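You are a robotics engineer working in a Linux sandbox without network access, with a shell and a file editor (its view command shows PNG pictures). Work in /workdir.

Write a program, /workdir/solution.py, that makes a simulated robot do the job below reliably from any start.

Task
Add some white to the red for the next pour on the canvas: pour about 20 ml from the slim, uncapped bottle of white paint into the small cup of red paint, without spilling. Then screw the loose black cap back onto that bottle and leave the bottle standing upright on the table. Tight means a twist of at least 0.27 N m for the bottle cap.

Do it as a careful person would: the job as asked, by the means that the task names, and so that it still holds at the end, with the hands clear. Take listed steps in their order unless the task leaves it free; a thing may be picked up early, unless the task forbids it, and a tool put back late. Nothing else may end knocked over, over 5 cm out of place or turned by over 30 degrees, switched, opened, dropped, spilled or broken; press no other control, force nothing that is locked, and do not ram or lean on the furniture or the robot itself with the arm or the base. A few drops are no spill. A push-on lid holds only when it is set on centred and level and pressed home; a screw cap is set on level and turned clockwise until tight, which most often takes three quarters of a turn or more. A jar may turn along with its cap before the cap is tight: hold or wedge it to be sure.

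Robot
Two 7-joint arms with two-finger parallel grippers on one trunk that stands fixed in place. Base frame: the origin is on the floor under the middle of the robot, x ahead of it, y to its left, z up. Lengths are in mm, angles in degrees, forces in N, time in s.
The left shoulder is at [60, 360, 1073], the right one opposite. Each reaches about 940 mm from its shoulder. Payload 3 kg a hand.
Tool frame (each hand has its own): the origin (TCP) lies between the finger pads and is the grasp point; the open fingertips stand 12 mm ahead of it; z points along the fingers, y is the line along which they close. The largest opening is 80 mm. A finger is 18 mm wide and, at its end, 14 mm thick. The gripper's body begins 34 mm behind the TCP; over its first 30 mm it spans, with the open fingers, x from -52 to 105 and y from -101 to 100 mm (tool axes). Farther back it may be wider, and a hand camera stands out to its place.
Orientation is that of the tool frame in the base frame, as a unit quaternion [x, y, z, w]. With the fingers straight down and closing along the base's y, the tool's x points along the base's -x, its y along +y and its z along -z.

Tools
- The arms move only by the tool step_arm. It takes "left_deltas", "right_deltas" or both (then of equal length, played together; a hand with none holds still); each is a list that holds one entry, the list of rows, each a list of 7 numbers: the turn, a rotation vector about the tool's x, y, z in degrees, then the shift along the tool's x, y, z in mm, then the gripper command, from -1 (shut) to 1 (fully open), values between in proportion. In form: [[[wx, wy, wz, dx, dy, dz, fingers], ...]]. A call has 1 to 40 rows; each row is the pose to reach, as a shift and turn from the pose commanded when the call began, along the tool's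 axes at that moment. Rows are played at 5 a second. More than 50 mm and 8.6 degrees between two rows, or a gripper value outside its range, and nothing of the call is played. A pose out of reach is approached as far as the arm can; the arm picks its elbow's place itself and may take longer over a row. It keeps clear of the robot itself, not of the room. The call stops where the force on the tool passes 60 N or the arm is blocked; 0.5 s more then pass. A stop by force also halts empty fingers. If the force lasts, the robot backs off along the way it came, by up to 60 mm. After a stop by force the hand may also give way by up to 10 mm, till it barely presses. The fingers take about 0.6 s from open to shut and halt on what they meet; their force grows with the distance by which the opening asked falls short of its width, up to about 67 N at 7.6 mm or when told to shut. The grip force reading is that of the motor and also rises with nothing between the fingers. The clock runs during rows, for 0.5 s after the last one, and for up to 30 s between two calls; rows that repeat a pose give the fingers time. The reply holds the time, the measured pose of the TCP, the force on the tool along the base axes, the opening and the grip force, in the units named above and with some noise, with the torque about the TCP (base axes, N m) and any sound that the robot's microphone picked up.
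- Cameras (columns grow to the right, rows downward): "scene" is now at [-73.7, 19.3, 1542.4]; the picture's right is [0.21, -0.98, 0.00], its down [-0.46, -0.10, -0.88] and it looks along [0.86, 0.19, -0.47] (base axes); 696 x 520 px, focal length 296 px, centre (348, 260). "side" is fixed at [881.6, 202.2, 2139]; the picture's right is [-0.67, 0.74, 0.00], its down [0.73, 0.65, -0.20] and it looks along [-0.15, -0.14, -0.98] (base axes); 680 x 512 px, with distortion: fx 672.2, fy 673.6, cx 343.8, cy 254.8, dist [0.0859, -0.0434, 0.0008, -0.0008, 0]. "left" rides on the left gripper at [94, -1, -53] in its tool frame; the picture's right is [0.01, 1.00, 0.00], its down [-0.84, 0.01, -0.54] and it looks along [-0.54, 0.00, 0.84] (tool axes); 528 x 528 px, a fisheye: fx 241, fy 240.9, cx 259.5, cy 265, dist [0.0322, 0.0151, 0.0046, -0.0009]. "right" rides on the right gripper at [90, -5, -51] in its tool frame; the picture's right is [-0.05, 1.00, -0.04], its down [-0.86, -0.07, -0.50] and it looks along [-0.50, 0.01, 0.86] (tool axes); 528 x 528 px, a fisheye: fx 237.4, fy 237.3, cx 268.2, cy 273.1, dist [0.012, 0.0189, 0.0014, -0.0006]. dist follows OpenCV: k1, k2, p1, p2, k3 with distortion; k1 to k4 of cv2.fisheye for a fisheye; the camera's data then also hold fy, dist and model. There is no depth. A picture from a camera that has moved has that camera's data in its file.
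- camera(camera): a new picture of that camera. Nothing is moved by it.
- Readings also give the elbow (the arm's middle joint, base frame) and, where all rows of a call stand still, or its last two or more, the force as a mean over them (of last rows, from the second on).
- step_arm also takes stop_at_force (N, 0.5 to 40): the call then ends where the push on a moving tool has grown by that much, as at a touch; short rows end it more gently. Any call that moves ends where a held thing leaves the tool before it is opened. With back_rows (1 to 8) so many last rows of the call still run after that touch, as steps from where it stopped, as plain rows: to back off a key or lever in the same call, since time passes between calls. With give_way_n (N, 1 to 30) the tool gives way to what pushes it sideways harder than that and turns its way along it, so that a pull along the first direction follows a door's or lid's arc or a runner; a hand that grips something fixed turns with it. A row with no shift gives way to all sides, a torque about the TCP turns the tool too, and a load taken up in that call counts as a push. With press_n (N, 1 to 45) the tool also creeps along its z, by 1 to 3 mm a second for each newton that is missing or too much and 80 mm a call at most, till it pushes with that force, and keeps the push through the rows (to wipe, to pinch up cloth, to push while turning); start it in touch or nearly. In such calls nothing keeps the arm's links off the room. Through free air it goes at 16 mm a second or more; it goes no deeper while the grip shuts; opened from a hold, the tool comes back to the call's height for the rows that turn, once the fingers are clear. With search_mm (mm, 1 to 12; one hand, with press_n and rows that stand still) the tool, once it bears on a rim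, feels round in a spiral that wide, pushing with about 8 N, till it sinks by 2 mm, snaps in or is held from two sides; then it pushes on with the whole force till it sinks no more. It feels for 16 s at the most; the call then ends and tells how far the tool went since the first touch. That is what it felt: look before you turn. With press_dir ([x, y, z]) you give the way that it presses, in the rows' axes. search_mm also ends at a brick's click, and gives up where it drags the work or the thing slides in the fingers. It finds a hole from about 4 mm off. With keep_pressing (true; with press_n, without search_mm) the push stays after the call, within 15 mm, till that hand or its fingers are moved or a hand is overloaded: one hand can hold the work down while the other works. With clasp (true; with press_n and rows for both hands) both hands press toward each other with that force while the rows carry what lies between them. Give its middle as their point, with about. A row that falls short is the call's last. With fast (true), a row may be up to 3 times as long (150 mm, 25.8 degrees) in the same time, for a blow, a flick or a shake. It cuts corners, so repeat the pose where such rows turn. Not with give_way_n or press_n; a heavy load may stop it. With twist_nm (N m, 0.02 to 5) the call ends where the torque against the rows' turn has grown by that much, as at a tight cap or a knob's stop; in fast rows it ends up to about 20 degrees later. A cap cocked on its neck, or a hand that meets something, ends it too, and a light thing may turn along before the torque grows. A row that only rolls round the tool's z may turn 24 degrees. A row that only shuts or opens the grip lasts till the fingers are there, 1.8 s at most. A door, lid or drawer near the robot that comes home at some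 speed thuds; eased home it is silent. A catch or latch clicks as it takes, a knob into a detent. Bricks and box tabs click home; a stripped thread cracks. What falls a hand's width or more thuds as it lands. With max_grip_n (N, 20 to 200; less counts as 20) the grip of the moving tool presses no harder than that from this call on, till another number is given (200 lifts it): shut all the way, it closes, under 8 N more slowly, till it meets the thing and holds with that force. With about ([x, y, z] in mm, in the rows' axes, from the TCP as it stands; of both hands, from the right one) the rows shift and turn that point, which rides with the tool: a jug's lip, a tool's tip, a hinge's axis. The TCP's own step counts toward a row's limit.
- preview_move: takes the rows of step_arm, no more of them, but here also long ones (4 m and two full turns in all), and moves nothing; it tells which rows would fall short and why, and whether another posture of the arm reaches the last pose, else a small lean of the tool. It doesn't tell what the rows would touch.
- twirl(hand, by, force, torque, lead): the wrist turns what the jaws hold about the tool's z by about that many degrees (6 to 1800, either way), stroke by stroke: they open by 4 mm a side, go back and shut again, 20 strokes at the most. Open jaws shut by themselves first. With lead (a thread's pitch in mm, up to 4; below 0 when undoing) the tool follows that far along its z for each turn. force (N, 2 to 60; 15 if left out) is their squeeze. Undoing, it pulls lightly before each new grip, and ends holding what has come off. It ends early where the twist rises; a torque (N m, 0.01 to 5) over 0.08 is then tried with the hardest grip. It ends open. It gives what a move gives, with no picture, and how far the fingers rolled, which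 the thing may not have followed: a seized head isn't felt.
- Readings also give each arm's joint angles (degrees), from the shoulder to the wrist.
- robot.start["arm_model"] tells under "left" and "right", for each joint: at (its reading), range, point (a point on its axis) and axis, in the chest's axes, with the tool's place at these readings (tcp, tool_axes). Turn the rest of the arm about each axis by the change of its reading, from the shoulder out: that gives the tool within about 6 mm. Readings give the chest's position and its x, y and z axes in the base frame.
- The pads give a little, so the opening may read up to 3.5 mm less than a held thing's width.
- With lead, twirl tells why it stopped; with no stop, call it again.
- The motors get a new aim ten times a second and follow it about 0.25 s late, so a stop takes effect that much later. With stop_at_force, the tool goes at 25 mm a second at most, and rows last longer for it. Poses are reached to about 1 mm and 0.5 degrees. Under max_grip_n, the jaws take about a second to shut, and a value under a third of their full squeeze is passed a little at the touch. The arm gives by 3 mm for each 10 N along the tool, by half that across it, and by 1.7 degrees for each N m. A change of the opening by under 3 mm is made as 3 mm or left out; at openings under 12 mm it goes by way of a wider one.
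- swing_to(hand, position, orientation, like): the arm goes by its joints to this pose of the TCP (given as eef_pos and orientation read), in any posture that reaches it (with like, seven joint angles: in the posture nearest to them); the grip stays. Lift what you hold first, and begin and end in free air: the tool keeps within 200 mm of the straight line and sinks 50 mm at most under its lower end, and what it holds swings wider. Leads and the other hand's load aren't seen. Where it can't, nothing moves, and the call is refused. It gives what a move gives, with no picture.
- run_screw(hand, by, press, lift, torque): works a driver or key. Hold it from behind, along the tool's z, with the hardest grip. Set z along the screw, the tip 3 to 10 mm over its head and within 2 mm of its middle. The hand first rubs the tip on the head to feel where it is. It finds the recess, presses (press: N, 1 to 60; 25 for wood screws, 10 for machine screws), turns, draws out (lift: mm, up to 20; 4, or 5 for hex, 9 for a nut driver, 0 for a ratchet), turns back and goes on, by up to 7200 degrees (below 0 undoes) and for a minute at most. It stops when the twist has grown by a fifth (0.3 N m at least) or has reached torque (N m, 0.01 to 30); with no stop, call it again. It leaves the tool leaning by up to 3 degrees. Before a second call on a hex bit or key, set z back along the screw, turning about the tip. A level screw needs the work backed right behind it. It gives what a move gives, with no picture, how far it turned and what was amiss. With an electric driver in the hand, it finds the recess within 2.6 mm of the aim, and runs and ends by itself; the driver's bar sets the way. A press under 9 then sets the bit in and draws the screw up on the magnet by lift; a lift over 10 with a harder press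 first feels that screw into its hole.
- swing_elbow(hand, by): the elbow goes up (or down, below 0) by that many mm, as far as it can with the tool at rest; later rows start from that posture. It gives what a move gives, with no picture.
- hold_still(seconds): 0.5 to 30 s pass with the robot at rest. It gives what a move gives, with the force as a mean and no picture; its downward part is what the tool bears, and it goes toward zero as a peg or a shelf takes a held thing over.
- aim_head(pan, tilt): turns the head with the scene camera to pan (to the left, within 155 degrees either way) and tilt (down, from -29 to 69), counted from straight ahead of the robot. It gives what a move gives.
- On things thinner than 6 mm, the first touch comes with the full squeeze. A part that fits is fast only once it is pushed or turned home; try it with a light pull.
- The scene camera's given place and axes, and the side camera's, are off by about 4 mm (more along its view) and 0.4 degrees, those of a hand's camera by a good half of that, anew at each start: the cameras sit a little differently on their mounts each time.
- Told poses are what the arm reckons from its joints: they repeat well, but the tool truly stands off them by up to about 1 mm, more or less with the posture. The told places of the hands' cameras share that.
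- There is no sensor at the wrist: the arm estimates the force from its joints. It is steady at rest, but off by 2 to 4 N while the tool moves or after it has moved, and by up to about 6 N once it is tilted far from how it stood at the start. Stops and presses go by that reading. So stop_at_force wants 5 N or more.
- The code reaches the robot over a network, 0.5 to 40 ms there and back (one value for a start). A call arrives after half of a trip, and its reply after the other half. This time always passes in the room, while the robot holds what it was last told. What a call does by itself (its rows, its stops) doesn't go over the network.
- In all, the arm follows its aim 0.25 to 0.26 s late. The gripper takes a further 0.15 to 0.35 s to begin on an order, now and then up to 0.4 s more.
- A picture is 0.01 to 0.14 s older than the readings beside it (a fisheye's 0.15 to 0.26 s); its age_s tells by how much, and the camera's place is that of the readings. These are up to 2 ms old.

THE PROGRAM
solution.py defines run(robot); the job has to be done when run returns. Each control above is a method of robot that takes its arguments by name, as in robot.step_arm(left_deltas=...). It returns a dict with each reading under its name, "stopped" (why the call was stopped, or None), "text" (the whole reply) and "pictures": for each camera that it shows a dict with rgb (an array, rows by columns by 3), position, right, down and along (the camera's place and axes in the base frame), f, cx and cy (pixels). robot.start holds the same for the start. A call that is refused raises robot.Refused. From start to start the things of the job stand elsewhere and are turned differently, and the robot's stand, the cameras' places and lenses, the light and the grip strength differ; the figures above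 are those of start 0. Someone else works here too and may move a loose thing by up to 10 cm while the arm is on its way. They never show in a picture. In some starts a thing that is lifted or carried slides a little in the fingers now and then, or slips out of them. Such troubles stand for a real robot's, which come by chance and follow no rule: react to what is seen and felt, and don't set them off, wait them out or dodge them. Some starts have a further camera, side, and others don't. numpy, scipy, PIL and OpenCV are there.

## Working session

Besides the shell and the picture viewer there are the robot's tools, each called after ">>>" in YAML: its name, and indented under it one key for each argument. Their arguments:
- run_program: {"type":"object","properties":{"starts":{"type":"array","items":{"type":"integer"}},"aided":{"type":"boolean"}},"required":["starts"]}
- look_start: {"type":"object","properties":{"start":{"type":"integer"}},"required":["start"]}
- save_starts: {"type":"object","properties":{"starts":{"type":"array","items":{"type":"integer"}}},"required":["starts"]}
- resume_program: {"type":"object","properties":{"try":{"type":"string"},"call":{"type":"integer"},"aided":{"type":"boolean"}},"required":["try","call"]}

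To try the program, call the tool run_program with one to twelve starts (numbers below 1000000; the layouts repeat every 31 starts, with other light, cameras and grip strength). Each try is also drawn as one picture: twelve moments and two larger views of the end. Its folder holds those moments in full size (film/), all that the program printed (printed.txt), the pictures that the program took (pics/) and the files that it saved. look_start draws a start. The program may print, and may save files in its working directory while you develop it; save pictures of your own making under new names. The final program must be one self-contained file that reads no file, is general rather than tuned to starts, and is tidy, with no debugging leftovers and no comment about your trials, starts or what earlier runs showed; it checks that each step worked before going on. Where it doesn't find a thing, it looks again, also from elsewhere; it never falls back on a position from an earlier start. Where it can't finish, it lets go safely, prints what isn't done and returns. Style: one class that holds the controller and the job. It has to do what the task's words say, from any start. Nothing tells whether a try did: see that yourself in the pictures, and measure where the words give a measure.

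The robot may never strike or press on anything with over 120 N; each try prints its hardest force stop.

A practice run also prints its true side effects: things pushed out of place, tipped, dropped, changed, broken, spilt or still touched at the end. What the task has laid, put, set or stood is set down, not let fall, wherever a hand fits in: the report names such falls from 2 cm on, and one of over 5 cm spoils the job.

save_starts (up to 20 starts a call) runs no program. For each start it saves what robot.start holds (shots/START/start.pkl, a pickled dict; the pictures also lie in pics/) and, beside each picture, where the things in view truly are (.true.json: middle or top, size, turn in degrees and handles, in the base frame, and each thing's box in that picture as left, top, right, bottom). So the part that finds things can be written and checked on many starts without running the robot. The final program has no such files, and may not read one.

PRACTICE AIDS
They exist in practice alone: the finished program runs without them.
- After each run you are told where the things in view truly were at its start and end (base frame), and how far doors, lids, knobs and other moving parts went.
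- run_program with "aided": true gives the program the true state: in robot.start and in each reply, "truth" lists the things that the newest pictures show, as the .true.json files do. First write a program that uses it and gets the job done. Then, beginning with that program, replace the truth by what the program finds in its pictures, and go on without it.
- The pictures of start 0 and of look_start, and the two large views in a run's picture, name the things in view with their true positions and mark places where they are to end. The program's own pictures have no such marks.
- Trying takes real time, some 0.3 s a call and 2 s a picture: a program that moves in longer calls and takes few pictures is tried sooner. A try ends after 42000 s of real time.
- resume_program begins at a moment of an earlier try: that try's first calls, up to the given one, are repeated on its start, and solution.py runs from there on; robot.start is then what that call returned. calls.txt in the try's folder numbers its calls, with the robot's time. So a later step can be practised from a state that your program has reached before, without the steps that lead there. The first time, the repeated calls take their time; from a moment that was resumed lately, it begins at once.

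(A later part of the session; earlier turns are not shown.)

View /workdir/v/d2.png

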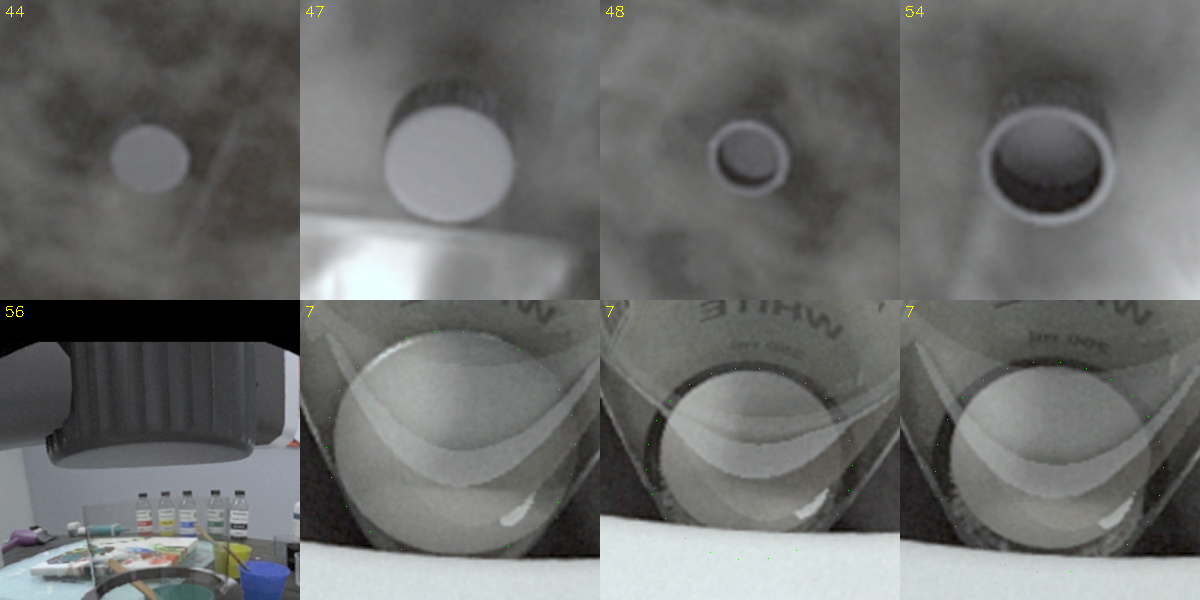

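```bash
cd /workdir && wc -l src/*.py dev/*.py && cat src/a_base.py src/b_const.py src/c_geom.py src/d_arm.py
```

```text
   15 src/a_base.py
   32 src/b_const.py
  137 src/c_geom.py
   73 src/d_arm.py
  240 src/e_see.py
  290 src/m_job.py
  125 src/n_look.py
  128 src/o_bottle.py
  104 src/p_pour.py
  169 src/q_cap.py
  104 dev/collect.py
    3 dev/nopour.py
   66 dev/trace.py
   41 dev/weigh.py
   12 dev/x1.py
   30 dev/x2.py
    7 dev/x3.py
    9 dev/x4.py
 1585 total
"""Pour about 20 ml of white paint into the cup of red paint, then screw the cap onto the bottle.

Lengths are in mm, angles in degrees and volumes in ml. Places are in the base frame unless they
are said to be in a tool frame.
"""
from types import SimpleNamespace

import cv2
import numpy as np
from scipy import ndimage
from scipy.optimize import least_squares
from scipy.spatial.transform import Rotation

UP = np.array([0.0, 0.0, 1.0])
HANDS = ("left", "right")

# The robot
PAD_CORNER = (7.15, 9.35, -3.45)  # the seam between pad and finger: tool x, depth behind the pad's face, tool z
FINGER_AHEAD = 12.0
STRAIGHT_ELBOW = 28.0
HAND_BALLS = np.array(
    [(x, side * y, z, radius) for side in (-1, 1) for x, y, z, radius in
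     [(0, 47, 2, 12), (0, 55, -14, 13), (0, 64, -27, 14), (0, 83, -54, 24), (0, 75, -78, 30), (0, 42, -64, 32),
      (45, 45, -120, 26)]]
    + [(0, 0, -64, 32), (-35, 0, -58, 21), (95, 0, -62, 25), (60, 0, -85, 20), (0, 0, -120, 48),
       (0, 0, -165, 50), (0, 0, -215, 55)], float)

# The things, at their usual size
TABLE_HEIGHT, TABLE_THICKNESS = 800.0, 35.0
BOTTLE_RADIUS, BOTTLE_HEIGHT, LABEL_TOP, NECK_RADIUS = 26.7, 152.0, 92.0, 11.5
PAINT_RADIUS = 25.5  # of the paint's surface in the bottle
ML_PER_MM = np.pi * PAINT_RADIUS ** 2 / 1000
CUP_RADIUS, CUP_FOOT_RADIUS, CUP_HEIGHT = 35.0, 25.5, 52.5
CAP_RADIUS, CAP_HEIGHT = 14.8, 15.4
CAP_SEATED, CAP_HOME = 10.0, 12.9  # how far the cap's rim lies under the mouth: set on, and screwed down

# The job
DOSE, SHORTFALL = 20.0, 2.5
FLOW = 3.3  # ml a second, roughly
TIGHT = 0.45  # N m, well over the 0.27 that are asked for
GRIP_HEIGHT, GRIP_PITCH, GRIP_OPENING = 59.0, 4.0, 40.0
USUAL_MOUTH = (BOTTLE_HEIGHT - GRIP_HEIGHT) * UP
STAND_OFF, CARRY_HEIGHT, OVERHEAD = 90.0, 80.0, 210.0
LOOK_TILT, LAST_TILT = 60.0, 112.0
NARROW_ROOM, WIDE_ROOM = 110.0, 200.0
STROKE = 70.0
ATTEMPTS = 6


# ---------------------------------------------------------------- geometry

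def turn(axis, degrees):
    """The matrix of a turn about an axis."""
    axis = np.asarray(axis, float)
    return Rotation.from_rotvec(axis / np.linalg.norm(axis) * np.radians(degrees)).as_matrix()


def heading(degrees):
    """The level unit vector (or vectors) at this azimuth."""
    a = np.radians(degrees)
    return np.stack([np.cos(a), np.sin(a), np.zeros_like(a)], -1)


def azimuth(vector):
    return np.degrees(np.arctan2(vector[..., 1], vector[..., 0]))


def unit(vector):
    return vector / np.maximum(np.linalg.norm(vector, axis=-1, keepdims=True), 1e-9)


def apart(a, b):
    """The level distance between two places."""
    return np.linalg.norm((np.asarray(a) - np.asarray(b))[..., :2], axis=-1)


def spokes(count):
    return heading(np.arange(count) * 360.0 / count)


def grid(xs, ys, zs):
    return np.stack(np.meshgrid(xs, ys, zs, indexing="ij"), -1).astype(float)


# ---------------------------------------------------------------- pictures

def make_view(picture):
    """A picture with its camera's data, and the image planes that the searches work on."""
    u, _, vt = np.linalg.svd(np.array([picture["right"], picture["down"], picture["along"]], float))
    rgb = np.asarray(picture["rgb"], np.float32)
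    fisheye = picture.get("model") == "fisheye"
    return SimpleNamespace(
        rgb=rgb, grey=rgb.mean(2), place=np.array(picture["position"], float), axes=u @ vt,
        focal=np.array([picture["f"], picture.get("fy", picture["f"])]),
        centre=np.array([picture["cx"], picture["cy"]]) - 0.5,
        lens=np.array(picture["dist"], float) if fisheye else None,
        valid=np.ones(rgb.shape[:2], np.float32))


def seen_from(view, origin, axes):
    """The view with its camera's data in another frame."""
    return SimpleNamespace(**{**vars(view), "place": axes.T @ (view.place - origin), "axes": view.axes @ axes})


def project(view, points):
    """The pixels (column, row) at which the view shows the points."""
    local = (points - view.place) @ view.axes.T
    if view.lens is None:
        flat = local[..., :2] / np.maximum(local[..., 2:], 1e-3)
    else:
        off_axis = np.maximum(np.hypot(local[..., 0], local[..., 1]), 1e-9)
        angle = np.arctan2(off_axis, local[..., 2])
        square, k = np.minimum(angle, 1.6) ** 2, view.lens
        bent = angle * (1 + square * (k[0] + square * (k[1] + square * (k[2] + square * k[3]))))
        flat = local[..., :2] * (bent / off_axis)[..., None]
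    return flat * view.focal + view.centre


def read(image, pixels):
    """The values of an image plane at these pixels; zero outside the picture."""
    return ndimage.map_coordinates(image, [pixels[..., 1], pixels[..., 0]], order=1)


def fit_edges(sights, outline, guess, reaches, stiffness=0.0):
    """Fit a model to the places where an image falls off most steeply.

    sights is a list of (view, image). outline(view, parameters) gives points on the model's edges,
    the edges' directions there, and directions toward their dim side. Each round looks as many
    pixels to either side as its entry of reaches says. Returns the parameters, the share of edge
    points that agree with them, and the median contrast at those.
    """
    guess = np.array(guess, float)
    best = guess
    for reach in reaches:
        steps = np.arange(-reach - 1.5, reach + 1.6, 0.25)
        found = []
        for view, image in sights:
            points, along, outward = outline(view, best)
            pixels = project(view, points)
            normal = unit(project(view, points + 0.1 * along) - pixels)[:, ::-1] * [1, -1]
            normal *= np.sign(((project(view, points + 0.1 * outward) - pixels) * normal).sum(1))[:, None]
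            lines = pixels[:, None] + normal[:, None] * steps[:, None]
            fall = -4 * ndimage.gaussian_filter1d(read(image, lines), 3, axis=1, order=1)[:, 6:-6]
            shift = steps[6:-6][fall.argmax(1)]
            usable = (read(view.valid, lines).min(1) > 0.99) & (np.abs(shift) < reach) & (fall.max(1) > 0)
            found.append((view, pixels + normal * shift[:, None], normal, usable, fall.max(1)))
        usable = np.concatenate([f[3] for f in found])
        if usable.sum() < 8:
            return best, 0.0, 0.0

        def misfit(parameters):
            errors = [((project(view, outline(view, parameters)[0]) - aim) * normal).sum(1)[use]
                      for view, aim, normal, use, _ in found]
            return np.concatenate(errors + [(parameters - guess) * stiffness])

        fit = least_squares(misfit, best, loss="cauchy", f_scale=max(0.4, reach / 6))
        best = fit.x
    agree = np.abs(fit.fun[:usable.sum()]) < 0.9
    contrast = np.concatenate([f[4] for f in found])[usable][agree]
    return best, agree.sum() / len(usable), float(np.median(contrast)) if agree.any() else 0.0


def camera_offset(view, gap):
    """How far a hand camera stands from its told place, judged by the seams behind the finger pads.

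    The view is given in the tool frame. Returns None where the seams aren't seen.
    """
    x, depth, z = PAD_CORNER
    run = np.linspace(1.5, 14, 12)[:, None]
    points, along, inward = [], [], []
    for side in (-1, 1):
        for direction in ([0, 0, 1.0], [-1.0, 0, 0]):
            points.append([x, side * (gap / 2 + depth), z] + run * direction)
            along.append(0 * run + direction)
            inward.append(0 * run + [0, -side, 0])
    points, along, inward = (np.concatenate(part) for part in (points, along, inward))
    image = np.log(cv2.GaussianBlur(view.grey, (0, 0), 0.8) + 20)
    span = np.arange(-12, 12.1, 1.0)
    offsets = grid(span, span, span).reshape(-1, 1, 3)
    step = (read(image, project(view, points - 1.2 * inward - offsets))
            - read(image, project(view, points + 1.2 * inward - offsets)))
    start = offsets[np.minimum(step, 0.5).sum(1).argmax(), 0]
    offset, share, _ = fit_edges([(view, view.grey)], lambda _, d: (points - d, along, inward), start, (3, 2))
    return offset if share > 0.7 else None


# ---------------------------------------------------------------- arms

def level_tool(yaw):
    """Tool axes with the fingers all but level, pointing at this azimuth, and the camera on top."""
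    return turn(UP, yaw) @ turn([0, 1, 0], GRIP_PITCH) @ np.array([[0.0, 0, 1], [0, -1, 0], [1, 0, 0]])


def down_tool(yaw, lean=0.0):
    """Tool axes with the fingers down and the camera facing this azimuth; lean tips the fingers that way."""
    return turn(UP, yaw) @ turn([0, 1, 0], -lean) @ np.diag([-1.0, 1.0, -1.0])


def make_arm(start, hand):
    model, chest = start["arm_model"][hand], np.array(start["chest position"])
    to_base = np.array(start["chest axes"])
    return SimpleNamespace(
        at=np.array(model["at"]), limits=np.array(model["range"]), mirror=1 if hand == "left" else -1,
        points=np.array(model["point"]) @ to_base + chest, axes=unit(np.array(model["axis"]) @ to_base),
        tcp=np.array(model["tcp"]) @ to_base + chest, tool=(np.array(model["tool_axes"]) @ to_base).T)


def arm_frames(arm, joints):
    """For each row of joint angles: the tool's place and axes, and the joints' points and axes."""
    count = len(joints)
    rotation, shift = np.tile(np.eye(3), (count, 1, 1)), np.zeros((count, 3))
    points, axes = [], []
    for point, axis, change in zip(arm.points, arm.axes, np.radians(joints - arm.at).T):
        points.append(rotation @ point + shift)
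        axes.append(rotation @ axis)
        rotation = rotation @ Rotation.from_rotvec(change[:, None] * axis).as_matrix()
        shift = points[-1] - rotation @ point
    return rotation @ arm.tcp + shift, rotation @ arm.tool, np.stack(points, 1), np.stack(axes, 1)


def arm_reach(arm, joints, places, tools, rounds=14):
    """Bring each posture to its pose by small joint steps.

    Returns the postures and their slack: the degrees left to the nearest joint limit or to a
    stretched elbow, below zero where the pose isn't reached.
    """
    low, high = arm.limits.T.copy()
    low[3] = STRAIGHT_ELBOW
    for _ in range(rounds):
        tcp, tool, points, axes = arm_frames(arm, joints)
        twist = Rotation.from_matrix(tools @ tool.transpose(0, 2, 1)).as_rotvec()
        error = np.concatenate([(places - tcp) / 300, twist], 1)
        rates = np.concatenate([np.cross(axes, tcp[:, None] - points) / 300, axes], 2)
        step = rates @ np.linalg.solve(rates.transpose(0, 2, 1) @ rates + 1e-3 * np.eye(6), error[..., None])
        step = np.degrees(step[..., 0])
        joints = np.clip(joints + step / np.maximum(1, np.abs(step).max(1, keepdims=True) / 20), low, high)
    slack = np.minimum(joints - low, high - joints).min(1)
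    return joints, np.where(np.abs(error).max(1) < 0.005, slack, -99.0)


def arm_balls(arm, joints):
    """For each posture, balls (x, y, z, radius) that fill out the open hand, the wrist and the forearm."""
    tcp, tool, points, axes = arm_frames(arm, joints)
    wrist, elbow, across = points[:, 5], points[:, 3], -arm.mirror * axes[:, 5]
    links = [wrist, wrist + 80 * across, wrist + 80 * across + 0.25 * (elbow - wrist), (wrist + elbow) / 2, elbow]
    centres = np.concatenate([tcp[:, None] + HAND_BALLS[:, :3] @ tool.transpose(0, 2, 1), np.stack(links, 1)], 1)
    radii = np.concatenate([HAND_BALLS[:, 3], [58, 52, 50, 70, 75]])
    return np.concatenate([centres, np.broadcast_to(radii[:, None], (*centres.shape[:2], 1))], 2)


def room_left(balls, posts):
    """For each set of balls, the least distance to any upright cylinder (x, y, top, radius)."""
    posts = np.array(posts, float).reshape(-1, 4)
    beside = apart(balls[:, :, None], posts) - posts[:, 3]
    above = balls[:, :, None, 2] - posts[:, 2]
    distance = np.hypot(np.maximum(beside, 0), np.maximum(above, 0)) + np.minimum(np.maximum(beside, above), 0)
    return (distance - balls[:, :, None, 3]).min((1, 2), initial=999.0)
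```

```bash
cd /workdir && cat src/e_see.py
```

```text
def clear_sight(view, gap):
    """The part of a hand camera's picture that the hand itself leaves free. The view is in the tool frame."""
    rows, columns = view.grey.shape
    off_centre = np.hypot(np.arange(columns) - view.centre[0], np.arange(rows)[:, None] - view.centre[1])
    mask = (off_centre < np.percentile(off_centre[view.grey > 30], 99.9) - 3).astype(np.float32)
    edge = project(view, grid([20], np.linspace(-110, 110, 23), [-35]).reshape(-1, 3))
    shapes = [np.vstack([edge, [columns + 50, 2 * rows], [-50, 2 * rows]])]
    for side in (-1, 1):
        corners = [(x, side * (gap / 2 + y), z) for x in (-10, 10) for y, z in [(-2, 13), (14, 13), (34, -36), (8, -36)]]
        shapes.append(cv2.convexHull(project(view, np.array(corners, float)).astype(np.float32)))
    for shape in shapes:
        cv2.fillPoly(mask, [np.round(shape).astype(np.int32)], 0)
    return mask


def colour_cast(view):
    """The colour that this camera gives the table's black top, scaled to a mean of one."""
    pixels = project(view, grid(np.arange(730, 870, 8), np.arange(-240, 420, 8), [TABLE_HEIGHT]))
    pixels = pixels[read(view.valid, pixels) > 0.99]
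    return np.array([np.median(read(view.rgb[..., c], pixels) / (read(view.grey, pixels) + 0.01)) for c in range(3)])


def add_planes(view, cast):
    """Take the colour cast out, and work out how white and how red each pixel is."""
    view.rgb = view.rgb / cast.astype(np.float32)
    red, green, blue = cv2.split(cv2.GaussianBlur(view.rgb, (0, 0), 0.7))
    view.white = np.minimum(np.minimum(red, green), blue)
    view.red = red - 1.15 * green


# ---------------------------------------------------------------- finding things

def silhouette(view, foot, radii, heights, counts):
    """The outline of an upright cone for fit_edges: counts gives the points on its foot, each side and its top."""
    foot = np.asarray(foot, float)[..., None, :]
    toward = view.place - foot
    flare = (radii[1] - radii[0]) / (heights[1] - heights[0])
    width = radii[0] + flare * (toward[..., 2] - heights[0])
    half = np.degrees(np.arccos(np.clip(width / np.maximum(apart(view.place, foot), 1), -1, 1)))
    low, side, top = ((np.arange(n) + 0.5) / max(n, 1) for n in counts)
    angle = np.concatenate([half * (2 * low - 1), half + 0 * side, -half + 0 * side, half + (360 - 2 * half) * top], -1)
    rise = np.concatenate([0 * low, side, side, 1 + 0 * top])[:, None]
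    outward = heading(azimuth(toward) + angle)
    points = foot + np.interp(rise, [0, 1], radii) * outward + np.interp(rise, [0, 1], heights) * UP
    return points, np.where((rise > 0) & (rise < 1), UP + flare * outward, np.cross(UP, outward)), outward


def ring(centre, radius, count=72):
    """A level circle for fit_edges."""
    outward = spokes(count)
    return centre[..., None, :] + radius * outward, np.cross(UP, outward), outward


def cup_outline(view, foot, scale=1.0):
    return silhouette(view, foot, (CUP_FOOT_RADIUS * scale, CUP_RADIUS * scale), (0, CUP_HEIGHT * scale), (6, 4, 14))


def bottle_outline(view, foot, scale=1.0):
    return silhouette(view, foot, (BOTTLE_RADIUS * scale,) * 2, (2, 0.8 * LABEL_TOP * scale), (12, 8, 0))


def likely_feet(sights, full_step, outline, feet, count):
    """The feet, well apart from each other, at which an outline stands out best in the images."""
    feet = feet.reshape(-1, 3)
    total, weight = np.zeros(len(feet)), np.zeros(len(feet))
    for view, image in sights:
        points, _, outward = outline(view, feet)
        inside, outside = project(view, points - 5 * outward), project(view, points + 5 * outward)
        seen = read(view.valid, (inside + outside) / 2)
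        total += (seen * np.clip((read(image, inside) - read(image, outside)) / full_step, 0, 1)).sum(1)
        weight += (0.3 + 0.7 * seen).sum(1)
    scores, found = total / weight, []
    for _ in range(count):
        found.append((feet[scores.argmax()], scores.max()))
        scores = np.where(apart(feet, found[-1][0]) < 30, 0, scores)
    return found


def find_standing(sights, full_step, outline, feet, tries=3):
    """The foot of the thing with this outline, and how sure that is (0 to 1)."""
    fits = [(fit_edges(sights, outline, foot, (4, 2), stiffness=np.array([0, 0, 0.3 if len(sights) > 1 else 30])), score)
            for foot, score in likely_feet(sights, full_step, outline, feet, tries)]
    return max(((foot, share * score) for (foot, share, _), score in fits), key=lambda fit: fit[1])


def front_edge(views, table):
    """A point on the table's front edge and the level direction from there onto the table."""
    starts = grid(np.arange(520, 780, 2.0), [50], [table - TABLE_THICKNESS]).reshape(-1, 1, 1, 3)
    inward = heading(np.arange(-25, 25.1, 0.5))[:, None]
    lines = starts + np.cross(UP, inward) * np.arange(-300, 351, 25)[:, None]
    step = 0
    for view in views:
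        image = np.log(cv2.GaussianBlur(view.rgb.max(2), (0, 0), 1.0) + 10)
        floor, face = (read(image, project(view, lines + side * 7 * inward)) for side in (-1, 1))
        step = step + np.percentile(floor - face, 30, axis=-1)
    start, direction = np.unravel_index(step.argmax(), step.shape)
    return starts[start, 0, 0], inward[direction, 0]


def unlike_table(views, places):
    """Which places look lighter than the black table, and which look coloured, in every view that shows them."""
    light = coloured = covered = True
    for view in views:
        pixels = project(view, places)
        rgb = np.stack([read(cv2.blur(view.rgb[..., c], (3, 3)), pixels) for c in range(3)], -1)
        hidden = read(view.valid, pixels) < 0.5
        dark, bright = np.percentile(rgb.max(-1)[~hidden], [25, 95])
        light = rgb.max(-1) > 0.7 * dark + 0.3 * bright
        vivid = np.ptp(rgb, axis=-1) > 0.4 * rgb.max(-1) + 5
        covered, coloured = covered & (light | vivid | hidden), coloured & (vivid | hidden)
    return covered, coloured


def find_disc(view, middle, span):
    """The middle of the cap's top where it shows best within span of a place, and how well it shows (0 to 1)."""
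    steps = np.arange(-span - 20, span + 21.0)
    places = middle + grid(steps, steps, [0])[:, :, 0]
    pixels = project(view, places)
    image = np.log(cv2.GaussianBlur(read(view.grey, pixels), (0, 0), 1.0) + 10)
    dark = (read(view.valid, pixels) > 0.5) & (image < np.median(image) + 1.0)
    down, across = np.gradient(image - 0.7 * cv2.GaussianBlur(image, (0, 0), 2.5))
    slope = across + 1j * down
    strength = np.abs(slope) / np.hypot(np.abs(slope), 0.02)
    around = np.arange(-20, 21) + 1j * np.arange(-20, 21)[:, None]
    rim, core = np.exp(-0.5 * (np.abs(around) - CAP_RADIUS) ** 2), np.abs(around) < CAP_RADIUS - 3.3
    match = -0.5 * cv2.filter2D(strength, -1, core / core.sum())
    for power, share in ((1, 0.2), (2, 0.5), (4, 0.3)):
        field = strength * np.exp(1j * power * np.angle(slope))
        kernel = share * rim / rim.sum() * np.exp(1j * power * np.angle(-around))
        match += cv2.filter2D(field.real, -1, kernel.real) + cv2.filter2D(field.imag, -1, kernel.imag)
    scores = (match * (cv2.blur(dark.astype(float), (33, 33)) > 0.85))[20:-20, 20:-20]
    return places[20:-20, 20:-20].reshape(-1, 3)[scores.argmax()], scores.max()


# ---------------------------------------------------------------- things at close range

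def wire_model(arcs, side):
    """Points and directions along level arcs and along an upright line and its mirror image.

    An arc is (radius, height, first angle, last angle, count); side is (x, y, lowest z, highest z, count).
    """
    points, along = [], []
    for radius, height, first, last, count in arcs:
        outward = heading(np.linspace(first, last, count))
        points.append(radius * outward + height * UP)
        along.append(np.sign(last - first) * np.cross(UP, outward))
    for sign in (1, -1):
        points.append(grid([side[0]], [sign * side[1]], np.linspace(*side[2:])).reshape(-1, 3))
        along.append(0 * points[-1] + sign * UP)
    return np.concatenate(points), np.concatenate(along)


def bottle_wires():
    """The edges of the collar, the neck and the label in a level hand's axes, from the bottle's mouth."""
    return wire_model([(14.2, -18.2, 110, 250, 14), (10.9, -16.5, 125, 235, 8), (11.3, -18.3, -60, 60, 10),
                       (11.5, -16.0, -65, 65, 10), (11.5, -0.8, 120, 240, 8), (26.4, -56.5, 0, 348, 30)],
                      (-2.6, 11.5, -13, -1.5, 10))


def cap_wires(eye, bare):
    """The cap's outline, clockwise, from the middle of its rim.

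    eye is the camera's height over the rim; no finger hides the cap's sides up to the height bare.
    """
    top = (115, 245) if eye < CAP_HEIGHT else (95, -95)
    rim = (245, 115) if eye > 0 else (-95, 95)
    return wire_model([(14.0, CAP_HEIGHT, *top, 14), (14.4, 0, *rim, 14)], (-4.6, 14.3, 1, bare, 8))


def match_wires(view, wires, start, stages, faint=0.012, dark_inside=False):
    """The pose (x, y, z, turn about y) at which the wires lie best on edges, and how well they do (0 to 1).

    Each stage tries a grid round the best pose so far: it gives the spans, then the steps. Edges
    with less contrast than faint count for less.
    """
    power = 1 if dark_inside else 2
    down, across = np.gradient(np.log(cv2.GaussianBlur(view.grey, (0, 0), 1.2) + 20))
    slope = across + 1j * down
    field = view.valid * np.abs(slope) / np.hypot(np.abs(slope), faint) * np.exp(1j * power * np.angle(slope))
    best = np.array(start, float)
    for spans, steps in stages:
        offsets = [step * np.arange(-(span // step), span // step + 1) for span, step in zip(spans, steps)]
        places, results = best[:3] + grid(*offsets[:3]).reshape(-1, 1, 3), []
        for lean in best[3] + offsets[3]:
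            points, along = (part @ turn([0, 1, 0], lean).T for part in wires)
            pixels = project(view, places + points)
            normal = (unit(project(view, places + points + 0.1 * along) - pixels) @ [-1j, 1]) ** power
            scores = (read(field.real, pixels) * normal.real + read(field.imag, pixels) * normal.imag).mean(1)
            results.append((scores.max(), *places[scores.argmax(), 0], lean))
        score, best = max(results)[0], np.array(max(results)[1:])
    return best, score


def find_rim(view, guess, span):
    """The middle of the cup's rim, seen from above within span of the guess; None where it isn't seen."""
    def outline(_, middle):
        return ring(middle, CUP_RADIUS + 0.6)

    sights, steps = [(view, view.red)], np.arange(-span, span + 1, 4)
    start, score = likely_feet(sights, 15, outline, guess + grid(steps, steps, [0]), 1)[0]
    fits = [fit_edges(sights, outline, middle, reaches, stiffness=np.array([0, 0, 0.5]))
            for middle, reaches in ((guess, (6, 3, 2)), (start, (14, 5, 2)))]
    rim, share, contrast = max(fits, key=lambda fit: fit[1] * (fit[2] > 4))
    seen = read(view.valid, project(view, outline(view, rim)[0])).mean()
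    return rim if score > 0.3 + 0.3 * seen and share > 0.1 + 0.3 * seen and contrast > 4 else None


def paint_level(view, mouth, guess, span):
    """How high the paint stands in the upright bottle, within span of the guess, and how well it shows (0 to 1).

    The view looks down through the shoulder at the paint's far edge; the label's top gives the bottle's exact place.
    """
    label = ring(-56.5 * UP, 26.4)[:2]
    mouth = match_wires(view, label, [*mouth, 0], [((2, 2, 2, 0), (0.4, 0.4, 0.4, 1)),
                                                   ((0.45, 0.45, 0.45, 0), (0.1, 0.1, 0.1, 1))], faint=0.3)[0][:3]
    levels = guess + np.arange(-span, span, 0.1)
    outward = heading(azimuth(mouth - view.place) + np.linspace(-100, 100, 80))
    points = mouth + (levels[:, None, None] - BOTTLE_HEIGHT) * UP + PAINT_RADIUS * outward
    pixels = project(view, points)
    inward = unit(project(view, points + 0.1 * np.cross(UP, outward)) - pixels) @ [-1j, 1]
    image = np.log(cv2.GaussianBlur(view.grey, (0, 0), 1.0) + 20)
    down, across = np.gradient(image - 0.7 * cv2.GaussianBlur(image, (0, 0), 2.5))
    slope = (read(across, pixels) + 1j * read(down, pixels)) / inward
    scores = (np.abs(slope) / np.hypot(np.abs(slope), 0.008) * np.exp(-0.5 * (np.angle(slope) / 0.3) ** 2)).mean(1)
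    near = np.abs(levels - levels[scores.argmax()]) < 1.5
    return levels[near][slope.real.mean(1)[near].argmax()], scores.max()


def neck_whiteness(view, mouth, axis):
    """Along the lowest line of the tipped bottle's neck: how like the paint in its shoulder it looks (0 at best)."""
    low = unit(axis[2] * axis - UP)

    def colours(depths, radius):
        points = mouth - depths[:, None, None] * axis + radius * low + np.linspace(-3, 3, 13)[:, None] * np.cross(axis, low)
        return np.log(np.stack([read(view.rgb[..., c], project(view, points)).mean(1) for c in range(3)], -1) + 20)

    unlike = colours(np.arange(2, 13.1, 0.5), NECK_RADIUS - 2.2) - np.median(colours(np.arange(28, 44), NECK_RADIUS), 0)
    return unlike.min(1) - 2 * np.ptp(unlike, axis=1)
```

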